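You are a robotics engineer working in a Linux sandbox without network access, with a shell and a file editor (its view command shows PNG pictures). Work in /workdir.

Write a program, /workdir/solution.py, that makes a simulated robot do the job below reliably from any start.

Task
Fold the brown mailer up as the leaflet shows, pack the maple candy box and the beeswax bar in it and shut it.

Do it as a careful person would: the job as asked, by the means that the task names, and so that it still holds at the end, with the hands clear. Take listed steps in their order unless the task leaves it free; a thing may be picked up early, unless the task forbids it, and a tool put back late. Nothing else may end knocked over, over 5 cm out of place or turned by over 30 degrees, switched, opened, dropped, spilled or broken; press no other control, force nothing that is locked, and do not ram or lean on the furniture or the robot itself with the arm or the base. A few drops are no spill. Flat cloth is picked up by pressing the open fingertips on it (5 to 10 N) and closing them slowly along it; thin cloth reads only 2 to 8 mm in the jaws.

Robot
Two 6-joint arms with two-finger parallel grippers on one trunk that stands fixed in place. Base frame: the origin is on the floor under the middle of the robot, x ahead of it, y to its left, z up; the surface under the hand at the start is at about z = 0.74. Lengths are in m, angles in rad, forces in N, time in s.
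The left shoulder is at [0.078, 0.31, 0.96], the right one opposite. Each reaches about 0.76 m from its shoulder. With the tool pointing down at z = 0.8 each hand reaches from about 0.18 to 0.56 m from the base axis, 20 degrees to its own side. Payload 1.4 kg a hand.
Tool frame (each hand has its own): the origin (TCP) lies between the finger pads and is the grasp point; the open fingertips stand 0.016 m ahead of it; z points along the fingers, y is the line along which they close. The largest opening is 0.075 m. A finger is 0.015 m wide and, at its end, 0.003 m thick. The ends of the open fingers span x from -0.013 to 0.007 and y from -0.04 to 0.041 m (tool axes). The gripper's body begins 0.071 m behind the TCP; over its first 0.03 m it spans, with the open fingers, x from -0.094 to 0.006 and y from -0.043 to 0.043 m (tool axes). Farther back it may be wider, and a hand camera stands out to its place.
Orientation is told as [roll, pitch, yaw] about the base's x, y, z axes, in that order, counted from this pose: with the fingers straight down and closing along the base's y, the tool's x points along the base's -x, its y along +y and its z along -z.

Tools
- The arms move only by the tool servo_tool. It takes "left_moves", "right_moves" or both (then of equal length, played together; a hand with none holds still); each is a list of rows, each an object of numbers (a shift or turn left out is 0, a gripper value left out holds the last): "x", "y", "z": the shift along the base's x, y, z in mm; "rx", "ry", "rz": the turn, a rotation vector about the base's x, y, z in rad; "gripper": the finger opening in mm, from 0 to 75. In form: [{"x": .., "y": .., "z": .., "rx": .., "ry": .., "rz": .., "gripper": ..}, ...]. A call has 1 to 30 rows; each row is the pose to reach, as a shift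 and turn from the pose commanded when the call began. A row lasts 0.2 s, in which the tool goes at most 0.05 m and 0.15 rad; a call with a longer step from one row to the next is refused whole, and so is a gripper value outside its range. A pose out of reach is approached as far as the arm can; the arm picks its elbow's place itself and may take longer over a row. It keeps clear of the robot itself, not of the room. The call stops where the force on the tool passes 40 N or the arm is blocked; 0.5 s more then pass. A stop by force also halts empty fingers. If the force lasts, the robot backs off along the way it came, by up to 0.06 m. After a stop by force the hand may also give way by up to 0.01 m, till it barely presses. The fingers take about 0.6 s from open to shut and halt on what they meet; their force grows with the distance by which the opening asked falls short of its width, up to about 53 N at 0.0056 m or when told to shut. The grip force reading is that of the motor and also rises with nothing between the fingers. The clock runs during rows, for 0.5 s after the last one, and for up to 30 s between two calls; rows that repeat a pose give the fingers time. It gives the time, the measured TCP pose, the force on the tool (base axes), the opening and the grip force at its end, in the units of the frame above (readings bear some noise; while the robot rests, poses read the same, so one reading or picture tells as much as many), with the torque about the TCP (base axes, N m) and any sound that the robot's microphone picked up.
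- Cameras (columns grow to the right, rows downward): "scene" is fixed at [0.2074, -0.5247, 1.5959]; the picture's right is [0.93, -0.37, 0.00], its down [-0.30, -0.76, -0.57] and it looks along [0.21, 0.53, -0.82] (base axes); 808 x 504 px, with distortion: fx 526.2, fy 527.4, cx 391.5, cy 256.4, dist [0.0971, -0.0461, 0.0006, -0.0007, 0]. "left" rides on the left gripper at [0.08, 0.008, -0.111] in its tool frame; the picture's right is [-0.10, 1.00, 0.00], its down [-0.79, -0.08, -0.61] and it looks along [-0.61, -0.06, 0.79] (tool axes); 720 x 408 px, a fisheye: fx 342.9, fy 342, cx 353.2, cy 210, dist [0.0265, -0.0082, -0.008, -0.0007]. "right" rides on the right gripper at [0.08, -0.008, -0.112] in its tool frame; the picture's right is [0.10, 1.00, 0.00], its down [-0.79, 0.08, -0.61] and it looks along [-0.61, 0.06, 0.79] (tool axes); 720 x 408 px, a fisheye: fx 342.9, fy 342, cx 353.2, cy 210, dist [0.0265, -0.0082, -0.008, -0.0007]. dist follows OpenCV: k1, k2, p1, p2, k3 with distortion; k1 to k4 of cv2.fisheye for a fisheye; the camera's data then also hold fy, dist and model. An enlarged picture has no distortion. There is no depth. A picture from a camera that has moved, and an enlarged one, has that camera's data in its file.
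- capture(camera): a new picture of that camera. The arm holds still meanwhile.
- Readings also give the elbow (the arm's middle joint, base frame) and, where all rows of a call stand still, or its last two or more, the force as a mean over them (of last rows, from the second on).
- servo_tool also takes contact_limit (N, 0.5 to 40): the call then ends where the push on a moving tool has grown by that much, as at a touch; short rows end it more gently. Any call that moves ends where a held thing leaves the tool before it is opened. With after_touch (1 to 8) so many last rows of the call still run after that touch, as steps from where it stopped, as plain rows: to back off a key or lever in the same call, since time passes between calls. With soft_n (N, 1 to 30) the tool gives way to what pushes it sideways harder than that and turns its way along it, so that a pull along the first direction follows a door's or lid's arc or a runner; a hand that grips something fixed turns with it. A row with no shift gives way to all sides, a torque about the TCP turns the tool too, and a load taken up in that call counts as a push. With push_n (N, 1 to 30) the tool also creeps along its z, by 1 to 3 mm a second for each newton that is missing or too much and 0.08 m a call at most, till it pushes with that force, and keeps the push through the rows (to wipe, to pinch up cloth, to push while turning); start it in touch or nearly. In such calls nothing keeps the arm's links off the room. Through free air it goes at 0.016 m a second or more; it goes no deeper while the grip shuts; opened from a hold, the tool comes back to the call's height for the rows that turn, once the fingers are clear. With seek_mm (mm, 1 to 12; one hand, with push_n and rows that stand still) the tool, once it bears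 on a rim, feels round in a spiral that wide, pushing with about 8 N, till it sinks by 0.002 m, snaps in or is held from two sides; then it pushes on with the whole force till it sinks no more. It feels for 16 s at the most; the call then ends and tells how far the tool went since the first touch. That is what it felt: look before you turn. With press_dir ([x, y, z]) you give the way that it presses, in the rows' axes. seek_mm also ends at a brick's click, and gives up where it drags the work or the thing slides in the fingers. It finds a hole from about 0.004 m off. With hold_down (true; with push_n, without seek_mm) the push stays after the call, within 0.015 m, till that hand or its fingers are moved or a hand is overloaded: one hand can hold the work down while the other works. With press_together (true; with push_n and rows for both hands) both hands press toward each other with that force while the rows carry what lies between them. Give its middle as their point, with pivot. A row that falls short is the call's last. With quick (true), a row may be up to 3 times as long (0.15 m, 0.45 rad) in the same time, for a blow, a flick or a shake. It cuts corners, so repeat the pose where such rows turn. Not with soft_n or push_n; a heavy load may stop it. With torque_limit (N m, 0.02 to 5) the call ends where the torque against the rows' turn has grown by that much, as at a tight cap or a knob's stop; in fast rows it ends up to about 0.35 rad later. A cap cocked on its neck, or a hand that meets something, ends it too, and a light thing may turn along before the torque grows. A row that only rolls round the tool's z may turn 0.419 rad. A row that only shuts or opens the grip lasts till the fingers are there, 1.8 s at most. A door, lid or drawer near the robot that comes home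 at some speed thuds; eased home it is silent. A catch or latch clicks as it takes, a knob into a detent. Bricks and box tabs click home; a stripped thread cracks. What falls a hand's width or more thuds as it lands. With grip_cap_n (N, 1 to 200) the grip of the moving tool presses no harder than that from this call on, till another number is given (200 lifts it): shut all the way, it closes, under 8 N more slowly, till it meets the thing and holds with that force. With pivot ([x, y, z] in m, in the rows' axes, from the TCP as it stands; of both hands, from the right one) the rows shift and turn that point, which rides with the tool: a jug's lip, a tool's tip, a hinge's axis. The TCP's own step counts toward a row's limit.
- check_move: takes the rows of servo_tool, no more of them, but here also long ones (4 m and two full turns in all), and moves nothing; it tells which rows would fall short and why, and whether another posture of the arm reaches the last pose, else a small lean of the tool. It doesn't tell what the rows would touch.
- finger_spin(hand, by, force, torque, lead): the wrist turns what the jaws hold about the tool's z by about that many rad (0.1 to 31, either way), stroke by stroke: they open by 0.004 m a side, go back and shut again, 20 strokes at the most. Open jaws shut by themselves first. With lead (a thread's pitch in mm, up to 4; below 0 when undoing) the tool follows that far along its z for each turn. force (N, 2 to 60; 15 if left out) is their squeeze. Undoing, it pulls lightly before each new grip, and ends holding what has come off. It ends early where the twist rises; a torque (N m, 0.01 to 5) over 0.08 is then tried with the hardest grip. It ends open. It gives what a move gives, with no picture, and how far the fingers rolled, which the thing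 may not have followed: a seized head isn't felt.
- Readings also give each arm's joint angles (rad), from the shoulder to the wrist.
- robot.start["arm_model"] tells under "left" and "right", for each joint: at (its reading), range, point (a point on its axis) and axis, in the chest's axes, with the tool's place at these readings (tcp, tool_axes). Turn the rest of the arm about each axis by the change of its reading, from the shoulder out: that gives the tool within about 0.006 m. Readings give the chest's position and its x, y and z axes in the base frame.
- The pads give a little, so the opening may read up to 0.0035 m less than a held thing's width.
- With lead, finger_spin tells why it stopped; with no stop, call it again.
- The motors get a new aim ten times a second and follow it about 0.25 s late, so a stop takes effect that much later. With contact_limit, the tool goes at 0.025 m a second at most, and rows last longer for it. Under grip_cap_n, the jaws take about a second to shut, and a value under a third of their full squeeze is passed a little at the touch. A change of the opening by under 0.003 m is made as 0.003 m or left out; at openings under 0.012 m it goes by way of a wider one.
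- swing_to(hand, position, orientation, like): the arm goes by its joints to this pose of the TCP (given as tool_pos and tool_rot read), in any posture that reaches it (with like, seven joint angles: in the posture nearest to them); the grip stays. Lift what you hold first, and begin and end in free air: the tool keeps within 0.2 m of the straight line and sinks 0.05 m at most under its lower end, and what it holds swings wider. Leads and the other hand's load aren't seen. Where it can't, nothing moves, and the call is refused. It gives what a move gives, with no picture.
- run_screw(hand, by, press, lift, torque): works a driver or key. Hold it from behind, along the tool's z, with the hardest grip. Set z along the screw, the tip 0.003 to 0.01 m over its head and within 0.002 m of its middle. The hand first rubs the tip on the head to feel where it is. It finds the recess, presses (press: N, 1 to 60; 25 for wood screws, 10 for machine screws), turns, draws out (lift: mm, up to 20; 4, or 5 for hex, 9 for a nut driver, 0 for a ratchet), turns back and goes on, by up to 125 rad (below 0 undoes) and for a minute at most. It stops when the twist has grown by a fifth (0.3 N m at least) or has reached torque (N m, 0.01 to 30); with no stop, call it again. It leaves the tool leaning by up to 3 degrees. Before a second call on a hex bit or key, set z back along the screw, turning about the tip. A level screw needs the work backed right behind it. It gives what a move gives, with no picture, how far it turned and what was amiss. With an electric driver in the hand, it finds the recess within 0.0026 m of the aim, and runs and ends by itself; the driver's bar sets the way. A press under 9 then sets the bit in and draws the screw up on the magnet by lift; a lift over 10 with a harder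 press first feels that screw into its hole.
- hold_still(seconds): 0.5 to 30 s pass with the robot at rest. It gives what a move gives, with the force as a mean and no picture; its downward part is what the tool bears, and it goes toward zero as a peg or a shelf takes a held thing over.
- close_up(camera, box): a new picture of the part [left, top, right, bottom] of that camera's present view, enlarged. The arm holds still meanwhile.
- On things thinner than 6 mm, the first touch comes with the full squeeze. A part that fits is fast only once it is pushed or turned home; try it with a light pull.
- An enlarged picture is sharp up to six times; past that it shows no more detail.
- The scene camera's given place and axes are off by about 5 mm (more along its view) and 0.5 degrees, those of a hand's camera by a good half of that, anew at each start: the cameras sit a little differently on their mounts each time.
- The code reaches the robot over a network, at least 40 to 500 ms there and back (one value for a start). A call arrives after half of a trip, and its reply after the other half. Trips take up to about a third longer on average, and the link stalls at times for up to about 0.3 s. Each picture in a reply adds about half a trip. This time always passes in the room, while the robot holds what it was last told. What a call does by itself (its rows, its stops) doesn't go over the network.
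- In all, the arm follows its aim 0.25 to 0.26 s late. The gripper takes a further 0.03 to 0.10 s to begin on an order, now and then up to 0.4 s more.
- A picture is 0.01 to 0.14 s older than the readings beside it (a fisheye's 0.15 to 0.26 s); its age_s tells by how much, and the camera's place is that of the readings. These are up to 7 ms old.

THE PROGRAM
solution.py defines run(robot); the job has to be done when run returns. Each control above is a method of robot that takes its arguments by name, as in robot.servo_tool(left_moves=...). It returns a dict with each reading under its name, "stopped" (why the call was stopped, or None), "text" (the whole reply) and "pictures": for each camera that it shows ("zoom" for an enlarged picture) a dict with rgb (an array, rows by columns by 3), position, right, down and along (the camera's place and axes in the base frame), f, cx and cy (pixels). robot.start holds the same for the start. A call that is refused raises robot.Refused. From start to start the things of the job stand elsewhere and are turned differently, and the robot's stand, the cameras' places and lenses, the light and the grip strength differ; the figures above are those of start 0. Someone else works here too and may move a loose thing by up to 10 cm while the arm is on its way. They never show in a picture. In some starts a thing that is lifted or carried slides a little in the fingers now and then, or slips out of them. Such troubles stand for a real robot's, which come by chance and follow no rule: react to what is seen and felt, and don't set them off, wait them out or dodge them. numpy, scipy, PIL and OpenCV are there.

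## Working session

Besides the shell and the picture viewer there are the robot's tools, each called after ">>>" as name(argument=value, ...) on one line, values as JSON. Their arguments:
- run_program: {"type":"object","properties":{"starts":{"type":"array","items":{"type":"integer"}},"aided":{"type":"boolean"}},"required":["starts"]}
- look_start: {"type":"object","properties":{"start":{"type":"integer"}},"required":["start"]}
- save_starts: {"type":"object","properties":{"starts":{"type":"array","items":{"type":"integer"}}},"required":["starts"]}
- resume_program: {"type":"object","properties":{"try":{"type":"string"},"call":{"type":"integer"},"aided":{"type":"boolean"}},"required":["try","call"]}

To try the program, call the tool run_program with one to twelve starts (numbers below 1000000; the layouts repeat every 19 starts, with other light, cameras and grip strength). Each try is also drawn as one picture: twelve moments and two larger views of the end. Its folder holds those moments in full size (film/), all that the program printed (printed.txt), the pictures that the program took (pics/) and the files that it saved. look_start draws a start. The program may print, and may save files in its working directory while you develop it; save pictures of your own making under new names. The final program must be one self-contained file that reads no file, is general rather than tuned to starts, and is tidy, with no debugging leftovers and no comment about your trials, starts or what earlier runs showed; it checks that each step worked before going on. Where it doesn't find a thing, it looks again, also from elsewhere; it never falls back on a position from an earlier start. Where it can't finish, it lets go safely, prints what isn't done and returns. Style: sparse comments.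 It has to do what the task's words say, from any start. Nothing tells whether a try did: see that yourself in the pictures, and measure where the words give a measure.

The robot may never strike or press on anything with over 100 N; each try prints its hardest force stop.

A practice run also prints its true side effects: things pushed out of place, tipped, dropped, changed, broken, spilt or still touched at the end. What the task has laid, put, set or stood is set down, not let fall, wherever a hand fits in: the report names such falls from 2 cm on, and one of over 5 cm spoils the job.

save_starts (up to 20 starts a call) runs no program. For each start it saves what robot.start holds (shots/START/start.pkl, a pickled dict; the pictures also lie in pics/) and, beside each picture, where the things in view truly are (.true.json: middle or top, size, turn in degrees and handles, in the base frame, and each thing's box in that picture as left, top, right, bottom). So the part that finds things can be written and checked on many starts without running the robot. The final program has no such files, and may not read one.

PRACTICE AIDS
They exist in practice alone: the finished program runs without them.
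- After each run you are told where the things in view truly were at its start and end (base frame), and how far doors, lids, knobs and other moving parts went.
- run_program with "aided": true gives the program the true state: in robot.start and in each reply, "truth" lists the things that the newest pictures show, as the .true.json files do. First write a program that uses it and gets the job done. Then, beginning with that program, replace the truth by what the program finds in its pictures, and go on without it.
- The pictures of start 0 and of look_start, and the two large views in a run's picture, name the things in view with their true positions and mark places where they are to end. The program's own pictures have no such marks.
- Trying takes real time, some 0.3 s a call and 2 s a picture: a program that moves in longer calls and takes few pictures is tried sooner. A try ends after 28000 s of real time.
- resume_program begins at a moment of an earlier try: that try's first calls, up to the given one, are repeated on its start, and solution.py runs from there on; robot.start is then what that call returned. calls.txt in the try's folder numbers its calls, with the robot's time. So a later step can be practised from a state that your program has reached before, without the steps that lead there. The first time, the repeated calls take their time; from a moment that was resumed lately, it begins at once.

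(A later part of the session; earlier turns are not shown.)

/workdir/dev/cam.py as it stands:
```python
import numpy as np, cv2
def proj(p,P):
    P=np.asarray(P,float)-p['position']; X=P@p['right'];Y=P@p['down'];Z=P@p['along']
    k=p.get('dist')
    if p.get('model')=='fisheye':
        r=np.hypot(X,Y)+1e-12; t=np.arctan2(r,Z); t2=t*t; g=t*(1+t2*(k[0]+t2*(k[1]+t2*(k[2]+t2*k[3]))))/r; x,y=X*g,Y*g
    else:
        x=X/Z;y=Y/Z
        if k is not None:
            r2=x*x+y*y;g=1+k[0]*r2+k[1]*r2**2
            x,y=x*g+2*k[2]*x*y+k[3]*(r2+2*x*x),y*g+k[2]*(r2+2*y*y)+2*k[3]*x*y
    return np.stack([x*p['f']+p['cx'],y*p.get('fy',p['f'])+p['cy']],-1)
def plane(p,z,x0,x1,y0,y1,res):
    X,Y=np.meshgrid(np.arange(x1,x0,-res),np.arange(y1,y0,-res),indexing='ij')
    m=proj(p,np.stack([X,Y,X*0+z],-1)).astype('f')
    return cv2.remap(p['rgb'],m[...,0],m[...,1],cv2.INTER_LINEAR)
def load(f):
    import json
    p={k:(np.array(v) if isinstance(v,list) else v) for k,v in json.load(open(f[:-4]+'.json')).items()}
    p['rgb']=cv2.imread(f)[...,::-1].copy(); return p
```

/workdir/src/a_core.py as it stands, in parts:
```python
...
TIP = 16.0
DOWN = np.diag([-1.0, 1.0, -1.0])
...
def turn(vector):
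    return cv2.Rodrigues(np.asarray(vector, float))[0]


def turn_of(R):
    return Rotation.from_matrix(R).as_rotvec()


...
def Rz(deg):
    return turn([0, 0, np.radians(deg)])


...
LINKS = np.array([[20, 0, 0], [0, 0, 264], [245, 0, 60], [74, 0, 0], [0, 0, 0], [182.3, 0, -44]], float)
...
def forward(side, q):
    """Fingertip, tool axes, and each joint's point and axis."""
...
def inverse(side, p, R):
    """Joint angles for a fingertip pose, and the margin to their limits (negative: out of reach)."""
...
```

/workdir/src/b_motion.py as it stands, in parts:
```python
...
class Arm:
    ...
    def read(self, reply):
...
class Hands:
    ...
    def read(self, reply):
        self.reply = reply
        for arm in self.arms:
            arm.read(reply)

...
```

```bash
cd /workdir && cat > dev/cal2.py <<'EOF'
import sys,pickle,glob,time
sys.path.insert(0,'dev')
from cam import proj
exec(open('src/a_core.py').read())
np.set_printoptions(precision=2,suppress=True,linewidth=200)
D=pickle.load(open('dev/cal1.pkl','rb'))
def grav(side,q):
    p,R,Pj,A=forward(side,q)
    ms=[((Pj[1]+Pj[2])/2,1.47,1),((Pj[2]+Pj[3])/2,.98,2),(Pj[4],.87,3),(p+R@[-44,0,-120],.7,5)]
    return np.array([sum(np.cross((x-Pj[j])/1000,[0,0,-9.8*m])@A[j] for x,m,k in ms if j<=k) for j in range(6)])
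G=dict(off=(6,4),mt=(3,3),mr=(3,.3),m=(3,.3),back=(6,.3),sag=(6,.5),gsign=(6,.3),base=(3,4),tilt=(2,1),gain=(6,2),tq=(6,.3),sq=(6,2))
def solve(st,side,use,sub=None,verbose=True):
    c0,M0,obs=D[st]; obs=[o for o in obs if o['side']==side]
    mt=np.mean([o['mt'] for o in obs],0); mR=Rotation.from_matrix([o['mR'] for o in obs]).mean().as_matrix()
    for o in obs:
        o['g']=grav(side,o['q'])
        if 'W' not in o:
            P,y,n=o['o']; cp=o['loc']+o['locR']@o['mt']; C0=o['locR']@o['mR']; o['cp']=cp;o['C']=C0
            def f(d):
                C=turn(d[3:])@C0; return ((proj(dict(o['p'],position=(cp+d[:3])/1000,right=C[:,0],down=C[:,1],along=C[:,2]),P/1000)-y)*n).sum(1)
            J=np.array([(f(e*1e-4)-f(e*0))/1e-4 for e in np.eye(6)]).T
            cov=np.linalg.inv(J.T@J)*1.5**2+np.diag([.3]*3+[.002]*3)**2; o['W']=np.linalg.cholesky(np.linalg.inv(cov)).T
    sd=np.concatenate([[G[k][1]]*G[k][0] for k in use])
    def un(z):
        Z={k:np.zeros(v[0]) for k,v in G.items()}; i=0
        for k in use: Z[k]=z[i:i+G[k][0]]; i+=G[k][0]
        return Z
    q0=np.array([0,.4,1.5,1,1.57,0])
    def cam(Z,o):
        q=o['q']; p,R=forward(side,q+np.radians(Z['off']+Z['back']*o['sg']+Z['sag']*o['g']+Z['gsign']*np.tanh(o['g']/.1)+Z['gain']*(q-q0)+Z['sq']*(q-q0)**2)+Z['tq']*(o['qc']-q))[:2]
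        T=turn(np.radians([*Z['tilt'],0])); b=np.array([60,300*side,960]); p=b+Z['base']+T@(p-b); R=T@R
        M=Rz(Z['m'][2]/2)@M0; c=c0+[*Z['m'][:2],0]
        return M.T@(p+R@(mt+Z['mt'])-c), M.T@R@turn(np.radians(Z['mr']))@mR
    def res(z):
        Z=un(z); out=[z/sd]
        for o in (obs if sub is None else [obs[i] for i in sub]):
            p,C=cam(Z,o); out.append(o['W']@np.r_[p-o['cp'],turn_of(C@o['C'].T)])
        return np.concatenate(out)
    s=least_squares(res,np.zeros(len(sd)),x_scale=sd); Z=un(s.x); E=[]
    for o in obs:
        p,C=cam(Z,o); E.append(np.r_[p-C@mR.T@mt-o['loc'],np.degrees(turn_of(C@o['C'].T))])
    if verbose: print(st,side,'rms %.2f'%np.sqrt(np.mean(s.fun**2)),'tip',np.sqrt(np.mean(np.array(E)**2,0)),' '.join(f'{k}{Z[k]}' for k in (use if verbose is True else verbose)))
    return Z,np.array(E)
if __name__=='__main__':
  for extra in sys.argv[1:]:
    ex=[e for e in extra.split(',') if e]; print('==',ex)
    for st in D:
        for side in (1,-1): solve(st,side,['off','mt','mr','m']+ex,verbose=ex or ['off','mt'])
EOF
time python3 dev/cal2.py '' sag back gsign base,tilt gain tq
```

```text
== []
4 1 rms 2.29 tip [1.4  1.67 1.42 0.17 0.18 0.14] off[ 1.41  0.27 -0.38  2.73  1.07  0.77] mt[-0.21 -5.84  2.35]
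4 -1 rms 2.26 tip [1.22 1.49 0.97 0.19 0.29 0.15] off[ 0.61  0.16 -0.38  1.46  2.43 -3.8 ] mt[-3.38 -0.37  4.39]
1 1 rms 5.43 tip [3.28 3.64 3.57 0.15 0.42 0.21] off[ 2.33  2.23 -2.19  7.18  0.63 -1.27] mt[-1.31 -0.16  1.41]
1 -1 rms 1.97 tip [1.14 1.3  1.23 0.24 0.19 0.16] off[ 0.88 -0.24  0.35  0.11  2.49 -2.34] mt[1.93 2.79 2.45]
17 1 rms 2.07 tip [1.39 1.33 1.12 0.2  0.35 0.16] off[ 0.15  0.19  0.13  0.54 -1.15 -0.36] mt[-3.69 -0.75 -1.88]
17 -1 rms 1.46 tip [0.98 0.97 0.87 0.16 0.2  0.16] off[ 0.92 -0.38  0.63 -0.97  2.14 -1.65] mt[-0.05  1.12 -0.37]
== ['sag']
4 1 rms 2.01 tip [1.31 1.44 1.2  0.16 0.2  0.14] sag[ 0.   -0.03  0.07  0.69 -0.11  0.  ]
4 -1 rms 1.99 tip [0.86 1.49 0.99 0.17 0.21 0.15] sag[-0.   -0.02  0.05  0.96 -0.61  0.  ]
1 1 rms 4.77 tip [3.01 3.77 2.17 0.2  0.43 0.2 ] sag[-0.   -0.14  0.59  0.15  0.42  0.  ]
1 -1 rms 1.88 tip [1.11 1.27 1.14 0.23 0.18 0.16] sag[-0.    0.03  0.    0.39 -0.33  0.  ]
17 1 rms 1.54 tip [0.63 1.38 0.92 0.15 0.14 0.17] sag[ 0.   -0.01  0.14  0.72  0.39  0.  ]
17 -1 rms 1.38 tip [0.88 0.95 0.76 0.16 0.18 0.16] sag[-0.    0.05  0.07  0.3  -0.16  0.  ]
== ['back']
4 1 rms 1.92 tip [1.15 1.33 1.33 0.15 0.19 0.11] back[-0.16 -0.11  0.   -0.13 -0.07 -0.07]
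4 -1 rms 1.71 tip [0.93 0.94 0.82 0.18 0.22 0.14] back[-0.19 -0.11 -0.01 -0.08 -0.04 -0.11]
1 1 rms 4.86 tip [3.28 3.36 2.98 0.15 0.47 0.24] back[-0.23 -0.39 -0.2  -0.2  -0.13 -0.13]
1 -1 rms 1.63 tip [0.92 1.11 1.   0.22 0.2  0.14] back[-0.18 -0.11 -0.03 -0.06 -0.04 -0.03]
17 1 rms 1.49 tip [1.03 0.79 1.1  0.16 0.26 0.15] back[-0.17 -0.1  -0.08 -0.23 -0.05 -0.01]
17 -1 rms 1.17 tip [0.78 0.68 0.76 0.15 0.18 0.11] back[-0.2   0.02 -0.04 -0.04 -0.08  0.04]
== ['gsign']
4 1 rms 2.18 tip [1.25 1.65 1.42 0.16 0.16 0.14] gsign[-0.    0.   -0.    0.38  0.05  0.  ]
4 -1 rms 1.99 tip [0.91 1.45 1.04 0.18 0.18 0.15] gsign[-0.    0.   -0.    0.35 -0.18  0.  ]
1 1 rms 5.22 tip [3.   3.67 3.55 0.12 0.27 0.21] gsign[ 0.    0.01 -0.01  0.35  0.13  0.  ]
1 -1 rms 1.92 tip [1.08 1.32 1.23 0.24 0.18 0.16] gsign[-0.   -0.    0.    0.17  0.02  0.  ]
17 1 rms 1.66 tip [0.71 1.42 1.06 0.15 0.16 0.16] gsign[ 0.    0.   -0.    0.35  0.12  0.  ]
17 -1 rms 1.41 tip [0.9  0.97 0.89 0.14 0.19 0.16] gsign[-0.   -0.    0.    0.17 -0.    0.  ]
== ['base', 'tilt']
4 1 rms 1.36 tip [0.9  1.16 0.75 0.13 0.16 0.14] base[ 9.7  -2.62 -2.95] tilt[ 0.28 -0.45]
4 -1 rms 1.51 tip [0.78 1.11 0.82 0.12 0.26 0.15] base[ 8.76  4.22 -2.24] tilt[ 0.07 -0.9 ]
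1 1 rms 4.13 tip [3.66 2.99 1.7  0.3  0.31 0.22] base[23.42  2.24 -7.34] tilt[ 0.77 -0.96]
1 -1 rms 1.27 tip [0.83 0.95 0.66 0.12 0.15 0.16] base[-0.03  6.02 -0.3 ] tilt[-0.16 -0.97]
17 1 rms 1.49 tip [0.93 1.11 0.58 0.14 0.27 0.18] base[ 5.07 -1.71 -3.63] tilt[ 0.31 -0.81]
17 -1 rms 1.00 tip [0.69 0.79 0.59 0.11 0.13 0.16] base[-1.57  5.33  0.96] tilt[-0.38 -0.37]
== ['gain']
4 1 rms 1.90 tip [1.22 1.38 1.24 0.17 0.25 0.23] gain[-0.69 -0.62 -0.18 -0.75 -0.19  0.04]
4 -1 rms 1.78 tip [0.89 1.12 0.89 0.17 0.23 0.23] gain[-0.97 -0.54 -0.03 -0.95 -0.   -0.07]
1 1 rms 3.87 tip [1.97 2.8  2.28 0.17 0.41 0.5 ] gain[-2.1  -2.73 -1.82 -1.18 -0.61 -0.1 ]
1 -1 rms 1.76 tip [0.95 1.11 1.15 0.24 0.17 0.21] gain[-0.59 -0.07 -0.07 -0.31 -0.01 -0.06]
17 1 rms 1.61 tip [1.17 1.25 1.   0.17 0.23 0.21] gain[-0.6  -0.68 -0.46 -0.98 -0.27  0.03]
17 -1 rms 1.26 tip [0.99 0.7  0.68 0.12 0.17 0.18] gain[-0.51 -0.41 -0.53 -0.46 -0.02  0.01]
== ['tq']
4 1 rms 2.01 tip [1.24 1.51 1.32 0.15 0.18 0.11] tq[-0.42 -0.09 -0.01 -0.17 -0.06 -0.1 ]
4 -1 rms 1.86 tip [1.01 1.2  0.81 0.18 0.23 0.13] tq[-0.44 -0.08 -0.03 -0.12 -0.05 -0.21]
1 1 rms 4.92 tip [3.23 3.57 3.08 0.16 0.47 0.26] tq[-0.64 -0.32 -0.14 -0.32 -0.18 -0.1 ]
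1 -1 rms 1.67 tip [0.9  1.16 1.02 0.23 0.2  0.14] tq[-0.44 -0.11 -0.03 -0.05 -0.02 -0.04]
17 1 rms 1.53 tip [1.01 0.84 1.11 0.16 0.25 0.13] tq[-0.52 -0.07 -0.13 -0.37 -0.05 -0.03]
17 -1 rms 1.23 tip [0.78 0.73 0.78 0.16 0.18 0.1 ] tq[-0.5   0.03 -0.05 -0.05 -0.07  0.03]
real	0m29.934s
user	0m30.101s
sys	0m0.032s
```

```bash
cd /workdir && sed -i 's/base=(3,4)/base=(3,20)/' dev/cal2.py && time python3 dev/cal2.py base,back base,back,sag base,back,gsign base,back,sag,gsign base,tilt,back,sag,gsign
```

```text
== ['base', 'back']
4 1 rms 1.17 tip [0.79 0.83 0.97 0.12 0.17 0.1 ] base[ 9.77 -2.66 -2.79] back[-0.14 -0.09 -0.03 -0.11 -0.06 -0.07]
4 -1 rms 1.13 tip [0.65 0.63 0.86 0.16 0.2  0.12] base[ 7.88  4.56 -3.37] back[-0.16 -0.07 -0.02 -0.09 -0.03 -0.1 ]
1 1 rms 4.06 tip [3.65 2.54 2.01 0.16 0.4  0.22] base[23.7   2.81 -6.57] back[-0.18 -0.26 -0.24 -0.21 -0.11 -0.11]
1 -1 rms 1.39 tip [0.82 0.96 1.02 0.2  0.19 0.14] base[-0.66  6.73  0.76] back[-0.16 -0.11 -0.04 -0.07 -0.04 -0.05]
17 1 rms 1.34 tip [0.95 0.71 0.88 0.17 0.25 0.15] base[ 4.67 -1.34 -1.64] back[-0.15 -0.05 -0.08 -0.22 -0.05 -0.02]
17 -1 rms 0.96 tip [0.8  0.6  0.71 0.13 0.17 0.1 ] base[-2.63  5.61  0.71] back[-0.16  0.04 -0.05 -0.03 -0.09  0.02]
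== ['base', 'back', 'sag']
4 1 rms 0.97 tip [0.71 0.67 0.94 0.12 0.12 0.1 ] base[10.15 -2.66 -2.48] back[-0.13 -0.08 -0.01 -0.03 -0.07 -0.06] sag[0.   0.03 0.08 0.39 0.02 0.  ]
4 -1 rms 0.86 tip [0.42 0.58 0.75 0.15 0.1  0.11] base[ 7.99  4.22 -2.51] back[-0.15 -0.1  -0.05 -0.09 -0.05 -0.12] sag[ 0.    0.05  0.09  0.66 -0.2   0.  ]
1 1 rms 3.61 tip [3.24 2.46 2.13 0.13 0.31 0.21] base[24.47  2.31 -0.62] back[-0.17 -0.29 -0.15 -0.08 -0.09 -0.15] sag[0.   0.03 0.56 0.24 0.96 0.  ]
1 -1 rms 1.26 tip [0.69 0.94 0.91 0.2  0.17 0.13] base[ 0.27  7.13 -0.86] back[-0.14 -0.14 -0.02 -0.04 -0.05 -0.05] sag[-0.    0.07  0.09  0.23 -0.25  0.  ]
17 1 rms 1.01 tip [0.49 0.72 0.84 0.16 0.09 0.15] base[ 4.81 -1.76 -1.23] back[-0.14 -0.04 -0.03 -0.04 -0.04 -0.03] sag[-0.    0.02  0.11  0.59  0.28  0.  ]
17 -1 rms 0.81 tip [0.64 0.6  0.64 0.1  0.15 0.11] base[-3.01  6.08  1.89] back[-0.16  0.   -0.02  0.   -0.11  0.02] sag[ 0.    0.05  0.13  0.37 -0.14  0.  ]
== ['base', 'back', 'gsign']
4 1 rms 1.09 tip [0.68 0.85 0.97 0.11 0.15 0.1 ] base[ 9.81 -2.56 -2.  ] back[-0.13 -0.08 -0.03 -0.1  -0.06 -0.06] gsign[ 0.   -0.    0.    0.26  0.05  0.  ]
4 -1 rms 0.94 tip [0.52 0.57 0.79 0.15 0.11 0.12] base[ 7.42  3.56 -1.42] back[-0.16 -0.08 -0.04 -0.07 -0.04 -0.11] gsign[ 0.   -0.    0.    0.24 -0.01  0.  ]
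1 1 rms 3.88 tip [3.47 2.6  2.08 0.17 0.33 0.21] base[23.76  2.45 -3.64] back[-0.17 -0.28 -0.24 -0.11 -0.12 -0.14] gsign[-0.    0.01 -0.01  0.34 -0.06  0.  ]
1 -1 rms 1.35 tip [0.75 0.95 1.02 0.21 0.18 0.14] base[-0.74  6.64  1.04] back[-0.16 -0.11 -0.04 -0.06 -0.02 -0.05] gsign[ 0.   -0.    0.    0.14  0.13  0.  ]
17 1 rms 1.13 tip [0.64 0.74 0.88 0.16 0.14 0.15] base[ 4.64 -1.25 -1.21] back[-0.15 -0.03 -0.05 -0.09 -0.04 -0.04] gsign[ 0.   -0.    0.    0.27  0.11  0.  ]
17 -1 rms 0.84 tip [0.66 0.61 0.68 0.1  0.15 0.1 ] base[-3.15  5.79  1.79] back[-0.16  0.05 -0.05 -0.04 -0.08  0.01] gsign[-0.   -0.    0.    0.25  0.04  0.  ]
== ['base', 'back', 'sag', 'gsign']
4 1 rms 0.95 tip [0.68 0.68 0.94 0.12 0.12 0.1 ] base[10.2  -2.64 -2.41] back[-0.13 -0.08 -0.01 -0.04 -0.07 -0.06] sag[-0.    0.03  0.08  0.34 -0.18 -0.  ] gsign[-0.   -0.   -0.    0.07  0.12  0.  ]
4 -1 rms 0.83 tip [0.42 0.56 0.74 0.15 0.08 0.11] base[ 8.03  4.04 -2.28] back[-0.15 -0.1  -0.05 -0.08 -0.05 -0.12] sag[-0.    0.05  0.1   0.32 -0.45 -0.  ] gsign[-0.   -0.   -0.    0.13  0.14  0.  ]
1 1 rms 3.55 tip [3.22 2.45 2.13 0.17 0.3  0.21] base[24.3   2.37 -0.66] back[-0.18 -0.29 -0.15 -0.08 -0.09 -0.15] sag[ 0.    0.02  0.56  0.43  1.64 -0.  ] gsign[ 0.    0.01 -0.02 -0.09 -0.32  0.  ]
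1 -1 rms 1.21 tip [0.64 0.88 0.89 0.19 0.15 0.14] base[ 0.2   6.99 -0.78] back[-0.14 -0.14 -0.02 -0.04 -0.04 -0.05] sag[ 0.    0.07  0.07  0.2  -1.43 -0.  ] gsign[ 0.   -0.01  0.    0.07  0.4   0.  ]
17 1 rms 0.99 tip [0.45 0.72 0.85 0.16 0.08 0.15] base[ 4.92 -1.73 -1.21] back[-0.14 -0.03 -0.03 -0.03 -0.04 -0.04] sag[0.   0.02 0.12 0.42 0.07 0.  ] gsign[-0.   -0.   -0.    0.09  0.1   0.  ]
17 -1 rms 0.77 tip [0.59 0.57 0.62 0.1  0.15 0.11] base[-2.97  6.04  2.  ] back[-0.16  0.01 -0.02 -0.02 -0.08  0.01] sag[-0.    0.04  0.1   0.22 -0.72  0.  ] gsign[-0.   -0.    0.    0.13  0.17  0.  ]
== ['base', 'tilt', 'back', 'sag', 'gsign']
4 1 rms 0.79 tip [0.64 0.73 0.66 0.09 0.08 0.09] base[ 9.85 -2.19 -2.78] tilt[ 0.11 -0.62] back[-0.13 -0.09 -0.01 -0.03 -0.07 -0.06] sag[-0.    0.04  0.04  0.3   0.32 -0.  ] gsign[-0.   -0.    0.    0.11  0.14  0.  ]
4 -1 rms 0.66 tip [0.42 0.48 0.52 0.09 0.08 0.11] base[ 7.48  3.59 -2.9 ] tilt[ 0.06 -0.89] back[-0.15 -0.1  -0.04 -0.07 -0.05 -0.11] sag[-0.    0.06  0.    0.34  0.14 -0.  ] gsign[-0.    0.    0.    0.15  0.19  0.  ]
1 1 rms 3.42 tip [3.26 2.43 1.81 0.29 0.27 0.16] base[23.89  3.22 -1.87] tilt[ 0.18 -1.01] back[-0.19 -0.25 -0.13 -0.07 -0.07 -0.1 ] sag[-0.    0.02  0.44  0.3   2.12 -0.  ] gsign[-0.    0.01 -0.02 -0.03 -0.28  0.  ]
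1 -1 rms 0.74 tip [0.44 0.72 0.48 0.07 0.07 0.11] base[-0.57  5.98 -1.32] tilt[-0.13 -1.02] back[-0.15 -0.06 -0.02 -0.02 -0.04 -0.05] sag[-0.    0.04 -0.02  0.18 -0.08 -0.  ] gsign[0.   0.   0.   0.13 0.32 0.  ]
17 1 rms 0.67 tip [0.38 0.69 0.5  0.1  0.06 0.08] base[ 4.73 -0.78 -2.39] tilt[ 0.09 -0.84] back[-0.14 -0.07 -0.02 -0.02 -0.04 -0.03] sag[0.   0.03 0.01 0.27 0.26 0.  ] gsign[0.   0.   0.   0.17 0.16 0.  ]
17 -1 rms 0.52 tip [0.38 0.54 0.43 0.09 0.07 0.07] base[-2.59  5.15  1.2 ] tilt[-0.18 -0.6 ] back[-0.16 -0.02 -0.01 -0.01 -0.1  -0.02] sag[0.   0.04 0.01 0.14 0.06 0.  ] gsign[-0.   -0.    0.    0.13  0.14  0.  ]
real	0m24.872s
user	0m25.031s
sys	0m0.036s
```

```bash
cd /workdir && cat > dev/t.py <<'EOF'
exec(open('dev/cal2.py').read().split("if __name__")[0])
for st,side in ((1,1),):
    c0,M0,obs=D[st]
    for o in obs:
        if o['side']!=side: continue
        p,R=forward(side,o['q'])[:2]; pt=c0+M0@o['loc']; Rt=M0@o['locR']
        print(o['q'],'dp',(pt-p).round(1),'dRw',np.degrees(turn_of(Rt@R.T)).round(1),'dq',np.degrees(inverse(side,pt,Rt)[0]-o['q']).round(1))
EOF
python3 dev/t.py
```

```text
[-0.24  0.77  1.49  1.12  2.02  0.61] dp [-0.7  3.1  9.7] dRw [1.4 6.9 1.3] dq [ 0.7  5.8 -9.6 10.7  0.4 -0.5]
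[-0.56  0.48  1.89  0.38  2.29  1.25] dp [  1.4  19.7 -14.3] dRw [3.5 7.9 0.3] dq [ 3.   5.8 -7.7 12.5  1.8  3. ]
[-0.82 -0.05  1.94  1.08  1.56  1.04] dp [ 2.2 20.1 -8.3] dRw [4.5 6.1 0.9] dq [ 4.   4.8 -3.2  5.8  1.4  3. ]
[-0.54  0.71  1.52  0.7   2.07  1.  ] dp [-2.6 16.  -6.5] dRw [3.4 7.3 0.5] dq [ 1.9  6.  -9.2 12.   1.   1.5]
[-0.61  0.16  1.95  0.47  2.16 -0.42] dp [  7.7  16.2 -14.9] dRw [3.9 6.9 0.5] dq [ 3.1  6.  -5.8  9.1  1.7  2.4]
[-0.24  0.97  1.03  0.94  1.83  0.  ] dp [-15.7   1.5  -0.7] dRw [0.9 7.5 0.5] dq [  0.1   5.8 -10.3  11.9   0.8  -0.6]
[-0.18  0.14  2.11  0.81  2.33  0.56] dp [3.6 3.  0.9] dRw [0.7 7.3 0.8] dq [ 1.1  6.5 -6.8  7.8  0.5  0.3]
[-0.59  0.87  1.25  0.74  1.94  0.21] dp [-4.3 16.7 -7. ] dRw [3.6 7.  0.5] dq [ 1.7  6.  -9.7 11.8  1.   1. ]
[-0.75  0.4   1.86  0.82  1.89  0.44] dp [ 5.3 20.  -2.8] dRw [4.5 6.  1.3] dq [ 3.4  5.4 -6.   8.7  0.6  2.2]
[-0.37  0.1   1.96  1.04  2.45  1.76] dp [ 3.  10.8 -2.4] dRw [2.2 7.7 0.2] dq [ 2.4  7.2 -7.6 11.   0.5  3.5]
[-0.4   0.64  1.27  1.23  1.89  1.66] dp [-6.9 10.3 -3.1] dRw [2.1 7.3 1. ] dq [ 1.3  6.4 -9.6 10.8  0.9  0.4]
[-0.11  0.22  1.89  0.96  1.96  0.55] dp [-0.4  0.2  1.2] dRw [0.2 7.1 0.9] dq [ 0.4  6.4 -7.5  8.   0.6 -0.5]
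[-0.37  0.4   2.14  0.2   2.02 -0.08] dp [ 2.  13.1 -7.4] dRw [2.  7.2 0.7] dq [ 2.4  5.3 -7.5 10.3  1.1  1.5]
[-0.27  0.64  1.67  0.9   2.04  0.7 ] dp [0.4 5.  5.1] dRw [1.2 7.  1.1] dq [ 1.1  5.9 -9.5 10.7  0.6  0. ]
[-0.3   1.    0.98  0.94  1.86  0.02] dp [-15.3   5.6  -2.5] dRw [1.3 7.5 0.5] dq [  0.4   5.9 -10.5  12.    0.9  -0.3]
[0.07 0.44 2.11 0.88 2.34 1.42] dp [ 5.7 -2.5  8. ] dRw [-1.   7.1  1.3] dq [-0.   5.4 -8.   8.8  0.9 -1.5]
[-0.25  0.46  1.8   1.06  2.31 -0.05] dp [11.3  6.2  6.4] dRw [1.7 6.8 1.4] dq [ 1.6  6.5 -8.9  9.7 -0.1  0.3]
[-0.78 -0.01  2.17  0.69  2.06  1.26] dp [  2.7  24.  -11.1] dRw [4.6 6.9 0.7] dq [ 4.7  5.5 -4.4  9.1  2.   4.2]
[-0.43  0.54  1.98  0.66  2.2   0.04] dp [ 7.  11.   3.5] dRw [2.6 6.6 0.9] dq [ 2.3  5.6 -8.2 10.8  0.1  1.8]
[-0.51  0.29  1.81  0.75  2.2  -0.79] dp [ 8.2 15.1 -9.5] dRw [3.3 7.  0.7] dq [ 2.8  6.3 -6.7  9.5  0.7  2.4]
[-0.27  0.99  1.16  1.28  1.95 -0.19] dp [-4.4  2.5 10.3] dRw [1.7 6.9 1.1] dq [  0.4   5.9 -10.3  11.3   0.4  -0.6]
[-0.43  1.01  1.31  0.3   2.48 -0.2 ] dp [-1.5 12.  -8.8] dRw [2.7 7.8 0.1] dq [ 1.3  5.2 -9.4 13.4  1.1  1.3]
[-0.25  0.52  2.07  0.63  2.49 -0.24] dp [13.   6.6  2.4] dRw [1.6 7.2 0.9] dq [ 1.8  6.2 -8.8 11.2  0.   1.5]
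[-0.24  0.6   1.88  0.4   2.4   1.55] dp [-2.1  8.  -7.1] dRw [1.  8.3 0.2] dq [ 1.4  5.5 -9.2 13.1  1.1  1.5]
[-0.4   0.42  1.86  0.81  2.09  0.77] dp [ 1.4 11.2 -0.8] dRw [2.1 7.1 1.1] dq [ 2.1  6.1 -7.8  9.6  0.7  1.2]
[-0.37  0.69  1.64  0.45  2.52  0.56] dp [ 0.5 11.4 -4.4] dRw [2.3 7.9 0.4] dq [ 1.6  5.5 -9.1 13.3  1.   1.8]
[-0.91 -0.    1.96  0.84  1.49 -1.14] dp [  7.9  26.2 -14.6] dRw [5.4 5.2 0.6] dq [ 4.7  4.1 -2.4  5.5  1.7  3.7]
[-0.71  1.01  1.04  1.28  1.7  -0.73] dp [-0.3 18.6  2.7] dRw [4.5 5.4 1. ] dq [ 1.9  5.6 -8.8 10.3 -0.2  0.9]
[-0.53  0.48  1.88  0.8   1.86  1.27] dp [-1.3 14.9 -1.6] dRw [3.1 6.9 1. ] dq [ 2.4  5.6 -7.3  9.7  0.5  1.5]
[-0.6   0.42  2.04  0.47  2.07  0.43] dp [ 2.8 19.2 -5.3] dRw [3.7 7.  0.9] dq [ 3.2  5.5 -6.8 10.4  1.   2.6]
```

```bash
cd /workdir && cat > dev/t.py <<'EOF'
exec(open('dev/cal2.py').read().split("if __name__")[0])
for st in (1,4):
    M,log=pickle.load(open(f'runs/035_start{st}/log.pkl','rb'))
    k=0
    for n,name,r in log:
        if name!='servo_tool': continue
        k+=1
        if k%4: continue
        for h,s in (('left',1),):
            R = Rotation.from_euler('xyz', r[h + '_tool_rot']).as_matrix() @ DOWN; tip=np.array(r[h + '_tool_pos']) * 1000 + R[:, 2] * TIP
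            if k<32: print(np.array(r[h+'_joint angles']).round(3).tolist(),inverse(s,tip,R)[0].round(3).tolist(),r.get('chest position'))
S=pickle.load(open('shots/1/start.pkl','rb')); print(S['arm_model']['left'])
S=pickle.load(open('shots/4/start.pkl','rb')); print(S['arm_model']['left'])
EOF
python3 dev/t.py
```

```text
[0.82, -0.047, 0.0, 1.944, 1.077, 1.583, -1.035] [-0.821, -0.048, 1.944, 1.078, 1.559, 1.036] [-0.0001, -0.0001, 0.9598]
[0.183, 0.141, 0.0, 2.114, 0.813, 0.81, -0.559] [-0.183, 0.141, 2.113, 0.813, 2.331, 0.556] [-0.0001, -0.0001, 0.9598]
[0.403, 0.637, 0.0, 1.264, 1.234, 1.25, -1.663] [-0.403, 0.637, 1.266, 1.232, 1.892, 1.665] [-0.0001, -0.0001, 0.9598]
[0.3, 1.002, 0.0, 0.977, 0.937, 1.279, -0.019] [-0.3, 1.001, 0.979, 0.935, 1.863, 0.019] [-0.0001, -0.0001, 0.9598]
[0.426, 0.534, 0.0, 1.977, 0.66, 0.939, -0.038] [-0.426, 0.535, 1.977, 0.661, 2.202, 0.038] [-0.0001, -0.0001, 0.9598]
[0.253, 0.522, 0.0, 2.072, 0.627, 0.654, 0.243] [-0.252, 0.521, 2.072, 0.625, 2.487, -0.244] [-0.0001, -0.0001, 0.9598]
[0.915, -0.003, 0.0, 1.96, 0.84, 1.656, 1.14] [-0.914, -0.004, 1.961, 0.838, 1.486, -1.14] [-0.0001, -0.0001, 0.9598]
[0.731, 0.471, 0.0, 1.904, 0.494, 1.459, -0.812] [-0.733, 0.472, 1.904, 0.494, 1.682, 0.811] [-0.0, -0.0, 0.9601]
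[0.098, 0.157, 0.0, 2.52, 0.241, 0.766, -0.988] [-0.098, 0.158, 2.519, 0.241, 2.377, 0.989] [-0.0, -0.0, 0.9601]
[0.079, 0.848, 0.0, 1.312, 0.777, 1.269, 0.48] [-0.078, 0.846, 1.315, 0.776, 1.873, -0.48] [-0.0, -0.0, 0.9601]
[-0.044, 0.681, 0.0, 1.696, 0.377, 0.86, -1.25] [0.044, 0.681, 1.697, 0.375, 2.282, 1.25] [-0.0, -0.0, 0.9601]
[0.265, 0.431, 0.0, 1.588, 0.97, 1.295, -1.18] [-0.266, 0.431, 1.589, 0.972, 1.847, 1.18] [-0.0, -0.0, 0.9601]
[0.227, 0.888, 0.0, 1.309, 0.403, 1.183, -0.288] [-0.227, 0.888, 1.309, 0.402, 1.958, 0.288] [-0.0, -0.0, 0.9601]
[0.216, 0.129, 0.0, 2.264, 0.408, 0.89, 0.813] [-0.216, 0.128, 2.265, 0.406, 2.25, -0.815] [-0.0, -0.0, 0.9601]
{'at': [0.71681, 0.17401, 0.0, 1.54671, 1.41302, 1.56957, 0.70319], 'range': [[-2.58309, 3.01942], [-1.53589, 2.05949], [0.0, 0.0], [0.03491, 3.05433], [-1.53589, 1.53589], [0.03491, 3.10669], [-2.05949, 2.05949]], 'point': [[0.06, 0.3, -0.0409], [0.0751, 0.2868, 0.0], [0.0751, 0.2868, 0.0], [0.1095, 0.2568, 0.26], [0.2989, 0.0918, 0.2827], [0.3292, 0.0654, 0.209], [0.2996, 0.0912, 0.1734]], 'axis': [[0.0, 0.0, -1.0], [0.657, 0.7539, 0.0], [0.0, 0.0, 0.0], [0.657, 0.7539, 0.0], [0.657, 0.7539, 0.0], [0.7539, -0.657, 0.0079], [-0.0051, 0.0061, 1.0]], 'slides': [False, False, False, False, False, False, False], 'tcp': [0.2562, 0.091, 0.0422], 'tool_axes': [[-0.9999, 0.0136, -0.0052], [0.0137, 0.9999, -0.006], [0.0051, -0.0061, -1.0]]}
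{'at': [-0.61715, 0.41225, 0.0, 1.43169, 1.28631, 1.57429, -0.60423], 'range': [[-2.58309, 3.01942], [-1.53589, 2.05949], [0.0, 0.0], [0.03491, 3.05433], [-1.53589, 1.53589], [0.03491, 3.10669], [-2.05949, 2.05949]], 'point': [[0.06, 0.3, -0.0409], [0.0763, 0.3116, 0.0], [0.0763, 0.3116, 0.0], [0.1626, 0.3728, 0.2419], [0.3682, 0.5187, 0.2336], [0.4011, 0.542, 0.16], [0.3691, 0.5195, 0.1243]], 'axis': [[0.0, 0.0, -1.0], [-0.5787, 0.8155, 0.0], [0.0, 0.0, 0.0], [-0.5787, 0.8155, 0.0], [-0.5787, 0.8155, 0.0], [0.8155, 0.5787, 0.0114], [-0.0073, -0.0095, 0.9999]], 'slides': [False, False, False, False, False, False, False], 'tcp': [0.3261, 0.5202, -0.007], 'tool_axes': [[-0.9999, -0.0129, -0.0074], [-0.0129, 0.9999, 0.0094], [0.0073, 0.0095, -0.9999]]}
```

```bash
cd /workdir && python3 - <<'EOF'
s=open('dev/cal2.py').read()
s=s.replace("sq=(6,2))","sq=(6,2),aff=(9,.1),tool=(3,30),yaw=(1,3),off2=(6,20))")
s=s.replace("        M=Rz(Z['m'][2]/2)@M0","        p=p+Z['aff'].reshape(3,3)@(p-[400,100*side,850])+R@Z['tool']\n        M=Rz(Z['m'][2]/2)@M0")
s=s.replace("Z['off']+","Z['off']+Z['off2']+")
open('dev/cal2.py','w').write(s)
EOF
cat > dev/t.py <<'EOF'
exec(open('dev/cal2.py').read().split("if __name__")[0])
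for ex in (['aff'],['tool'],['gain'],['aff','tool'],['gain','sq'],['off2']):
    Z,E=solve(1,1,['off','mt','mr','m','base','back','sag']+ex,verbose=['off','base']+ex)
Z,E=solve(1,1,['off','mt','mr','m','base','back','sag'])
for o,e in zip([o for o in D[1][2] if o['side']==1],E): print(o['q'],forward(1,o['q'])[0].round(),e)
EOF
python3 dev/t.py
```

```text
1 1 rms 1.96 tip [1.44 1.54 0.9  0.13 0.2  0.19] off[-0.18  2.05 -4.64  8.29  0.86 -1.03] base[18.52  5.26 -1.66] aff[-0.03 -0.01  0.01 -0.03 -0.03 -0.01  0.03  0.01 -0.03]
1 1 rms 3.58 tip [3.24 2.46 2.13 0.13 0.31 0.21] off[-0.21  1.24 -3.1   6.35  0.71 -1.04] base[24.46  2.3  -0.64] tool[ 0.16  0.04 -1.54]
1 1 rms 2.67 tip [1.91 1.95 1.78 0.15 0.27 0.28] off[-0.86  2.99 -0.08  6.21  0.77 -1.25] base[26.6   2.61 -4.48] gain[-0.84  0.38 -2.39 -0.53 -0.49 -0.14]
1 1 rms 1.94 tip [1.44 1.54 0.9  0.13 0.2  0.19] off[-0.18  2.05 -4.64  8.29  0.86 -1.02] base[18.51  5.28 -1.61] aff[-0.03 -0.01  0.01 -0.03 -0.03 -0.01  0.03  0.01 -0.03] tool[ 1.52 -0.46  1.91]
1 1 rms 2.47 tip [1.47 1.9  1.89 0.16 0.28 0.3 ] off[-1.    1.09 -0.12  6.81  0.84 -1.36] base[25.79  3.49 -7.94] gain[-1.14 -1.28 -2.55 -0.46 -0.91 -0.25] sq[-0.12  0.58  1.33  0.88  0.4   0.12]
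1 1 rms 3.56 tip [3.24 2.46 2.13 0.13 0.31 0.21] off[-0.01  0.06 -0.12  0.25  0.03 -0.04] base[24.46  2.32 -0.64] off2[-0.2   1.19 -2.99  6.1   0.68 -1.  ]
1 1 rms 3.61 tip [3.24 2.46 2.13 0.13 0.31 0.21] off[-0.21  1.24 -3.1   6.35  0.71 -1.04] mt[ 0.16  0.03 -1.53] mr[ 0.05 -0.49 -0.01] m[-0.01 -0.    0.02] base[24.47  2.31 -0.62] back[-0.17 -0.29 -0.15 -0.08 -0.09 -0.15] sag[0.   0.03 0.56 0.24 0.96 0.  ]
[-0.24  0.77  1.49  1.12  2.02  0.61] [374. 164. 807.] [ 1.29  1.67 -1.21 -0.09 -0.03 -0.14]
[-0.56  0.48  1.89  0.38  2.29  1.25] [381.  -9. 837.] [-0.5  -2.97 -0.89  0.14 -0.03  0.23]
[-0.82 -0.05  1.94  1.08  1.56  1.04] [280. 123. 946.] [-0.67  0.66  1.91  0.19  0.34 -0.24]
[-0.54  0.71  1.52  0.7   2.07  1.  ] [417.  20. 804.] [-1.65 -1.39 -0.62 -0.1  -0.25 -0.18]
[-0.61  0.16  1.95  0.47  2.16 -0.42] [307. -15. 942.] [-3.74 -1.38  0.21  0.07  0.45  0.07]
[-0.24  0.97  1.03  0.94  1.83  0.  ] [525. 140. 805.] [ 7.54  5.1  -5.48  0.02 -0.07  0.21]
[-0.18  0.14  2.11  0.81  2.33  0.56] [300. 145. 889.] [-2.59  0.9   0.75 -0.07  0.64 -0.  ]
[-0.59  0.87  1.25  0.74  1.94  0.21] [433. -21. 802.] [ 1.44  1.46 -1.37 -0.12 -0.22  0.27]
[-0.75  0.4   1.86  0.82  1.89  0.44] [272.  47. 840.] [-1.77 -2.04  2.53 -0.14  0.04 -0.05]
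[-0.37  0.1   1.96  1.04  2.45  1.76] [306.  83. 938.] [-2.81 -1.28 -0.58  0.1   0.23  0.05]
[-0.4   0.64  1.27  1.23  1.89  1.66] [453. 115. 888.] [ 2.29  2.15 -1.63 -0.16  0.16 -0.2 ]
[-0.11  0.22  1.89  0.96  1.96  0.55] [353. 218. 890.] [-3.17  0.89 -1.13 -0.21  0.53 -0.32]
[-0.37  0.4   2.14  0.2   2.02 -0.08] [369.  93. 800.] [-0.17 -3.56  2.35 -0.2  -0.6  -0.02]
[-0.27  0.64  1.67  0.9   2.04  0.7 ] [384. 153. 805.] [-2.27 -0.56 -0.87 -0.16  0.12 -0.1 ]
[-0.3   1.    0.98  0.94  1.86  0.02] [526. 102. 808.] [ 8.    6.16 -5.19  0.07 -0.17  0.28]
[0.07 0.44 2.11 0.88 2.34 1.42] [312. 221. 805.] [-0.55  1.81 -0.53 -0.05  0.14 -0.5 ]
[-0.25  0.46  1.8   1.06  2.31 -0.05] [305. 110. 890.] [-3.72 -0.73  1.49 -0.09  0.07 -0.42]
[-0.78 -0.01  2.17  0.69  2.06  1.26] [252.  43. 890.] [-0.34 -2.35  1.79  0.26  0.11  0.08]
[-0.43  0.54  1.98  0.66  2.2   0.04] [286.  81. 804.] [-2.24 -2.51  2.3   0.02 -0.22 -0.2 ]
[-0.51  0.29  1.81  0.75  2.2  -0.79] [314.   5. 939.] [-3.15 -2.59  0.26  0.16  0.58 -0.01]
[-0.27  0.99  1.16  1.28  1.95 -0.19] [397. 130. 803.] [ 6.25  3.48 -1.63  0.08 -0.17 -0.02]
[-0.43  1.01  1.31  0.3   2.48 -0.2 ] [466. -51. 802.] [ 5.62  1.84 -2.59  0.15 -0.42  0.49]
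[-0.25  0.52  2.07  0.63  2.49 -0.24] [288.  85. 838.] [-1.17 -2.55  2.1   0.05 -0.08 -0.08]
[-0.24  0.6   1.88  0.4   2.4   1.55] [450.  96. 801.] [ 1.68 -1.68 -0.9   0.09 -0.41  0.05]
[-0.4   0.42  1.86  0.81  2.09  0.77] [342. 111. 838.] [-3.34 -0.72 -0.52 -0.14  0.5  -0.27]
[-0.37  0.69  1.64  0.45  2.52  0.56] [423.  14. 838.] [ 0.03 -1.54 -3.6   0.01 -0.22 -0.06]
[-0.91 -0.    1.96  0.84  1.49 -1.14] [248.  16. 937.] [-2.5  -3.06  2.74  0.26 -0.03  0.04]
[-0.71  1.01  1.04  1.28  1.7  -0.73] [334.  -7. 800.] [ 3.74 -1.89  1.75  0.1  -0.15 -0.06]
[-0.53  0.48  1.88  0.8   1.86  1.27] [345. 117. 801.] [-0.07 -1.94  1.05  0.    0.05 -0.09]
[-0.6   0.42  2.04  0.47  2.07  0.43] [300.  47. 804.] [-0.27 -2.87  1.64  0.04 -0.37 -0.09]
```

```bash
cd /workdir && python3 - <<'EOF'
s=open('dev/cal2.py').read()
s=s.replace("sq=(6,2),","sq=(6,2),links=(15,10),alpha=(1,1),jw=(3,30),jr=(3,3),")
s=s.replace("        q=o['q']; p,R=forward(side,q+np.radians(","""        q=o['q']; pr,Rr,Pj,A=forward(side,q); J=np.r_[np.cross(A,pr-Pj).T,A.T]; LINKS[:5]+=Z['links'].reshape(5,3); p,R=forward(side,q+np.linalg.solve(J,np.r_[Z['jw'],np.radians(Z['jr'])])+np.radians(""")
s=s.replace("        T=turn(np.radians([*Z['tilt'],0]))","        LINKS[:]=L0; p=p+Z['alpha']*(p-pr)\n        T=turn(np.radians([*Z['tilt'],0]))")
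s=s.replace("def grav","L0=LINKS.copy()\ndef grav")
open('dev/cal2.py','w').write(s)
EOF
cat > dev/t.py <<'EOF'
exec(open('dev/cal2.py').read().split("if __name__")[0])
for ex in (['base','links'],['base','alpha'],['jw'],['jw','jr'],['jw','links'],['base','links','tilt','gsign']):
    Z,E=solve(1,1,['off','mt','mr','m','back','sag']+ex,verbose=['off']+ex)
EOF
python3 dev/t.py
```

```text
1 1 rms 2.29 tip [1.77 1.73 1.46 0.12 0.28 0.21] off[-0.54  0.44 -1.16  5.67  0.71 -1.39] base[33.77 -1.65 -0.52] links[-7.19  1.14 -0.13  2.15  1.13 -9.05 -5.6   1.12  8.6   5.9   1.12  0.21 -4.42 -4.59  0.19]
1 1 rms 3.50 tip [3.01 2.26 2.25 0.14 0.35 0.2 ] off[-0.28  2.17 -2.63  6.16  0.66 -1.13] base[26.17  2.46  0.9 ] alpha[0.19]
1 1 rms 3.06 tip [2.13 2.06 2.2  0.19 0.25 0.27] off[-1.49  0.25 -1.88  6.73  0.29 -1.06] jw[37.83  4.38 -3.25]
1 1 rms 2.94 tip [2.06 1.86 2.33 0.13 0.24 0.19] off[-1.83  0.43 -1.63  7.32  0.82 -0.98] jw[41.13  7.01 -4.01] jr[ 0.35 -0.68  0.29]
1 1 rms 2.17 tip [1.33 1.68 1.57 0.19 0.27 0.24] off[-0.59  0.17 -1.1   5.03  0.27 -1.39] jw[35.21 -0.38 24.18] links[-14.64   0.83 -22.97   1.71   0.81  -3.62   5.63   0.82  10.33   6.57   0.82   0.75  -4.68  -4.9    0.76]
1 1 rms 2.12 tip [1.76 1.82 0.99 0.16 0.24 0.18] off[-0.73  0.58 -0.88  5.93  1.46 -1.6 ] base[33.12 -1.92 -1.96] links[-6.72  1.23 -0.57  2.    1.22 -9.46 -6.16  1.21  8.45  4.27  1.21  0.58 -4.17 -2.66  0.55] tilt[ 0.48 -0.61] gsign[-0.    0.   -0.    0.16  0.11  0.  ]
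```

```bash
cd /workdir && python3 - <<'EOF'
s=open('dev/cal2.py').read()
s=s.replace("sq=(6,2),","sq=(6,2),damp=(2,3),")
s=s.replace("np.linalg.solve(J,np.r_[Z['jw'],np.radians(Z['jr'])])","dls(J,np.r_[Z['jw'],np.radians(Z['jr'])],Z['damp'] if 'damp' in use else None)")
s=s.replace("def grav","""def dls(J,e,d):
    if d is None: return np.linalg.solve(J,e)
    w=np.r_[[1]*3,[300*np.exp(d[1])]*3]; J=J*w[:,None]; return J.T@np.linalg.solve(J@J.T+np.eye(6)*(50*np.exp(d[0]))**2,e*w)
def grav""")
open('dev/cal2.py','w').write(s)
EOF
cat > dev/t.py <<'EOF'
exec(open('dev/cal2.py').read().split("if __name__")[0])
for ex in (['jw','damp'],['jw','jr','damp'],['jw','jr','damp','base']):
    Z,E=solve(1,1,['off','mt','mr','m','back','sag']+ex,verbose=['off']+ex)
EOF
python3 dev/t.py
```

```text
1 1 rms 2.53 tip [1.38 1.89 1.66 0.12 0.24 0.19] off[ 1.54 -1.18 -0.12  7.79  0.61 -0.96] jw[ 30.08 -15.5  -16.48] damp[0.86 3.46]
1 1 rms 2.40 tip [1.35 1.71 1.83 0.13 0.26 0.16] off[ 0.41 -0.78 -0.12  7.71  0.93 -0.66] jw[ 34.8   -6.61 -14.52] jr[ 0.42 -0.18  0.84] damp[0.69 3.52]
1 1 rms 2.21 tip [1.33 1.77 1.54 0.13 0.24 0.17] off[-0.39 -0.62 -0.09  7.38  0.88 -0.8 ] jw[ 35.21 -20.93 -25.8 ] jr[ 0.22 -0.05  0.48] damp[0.41 3.45] base[ 2.12 18.42 14.17]
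```

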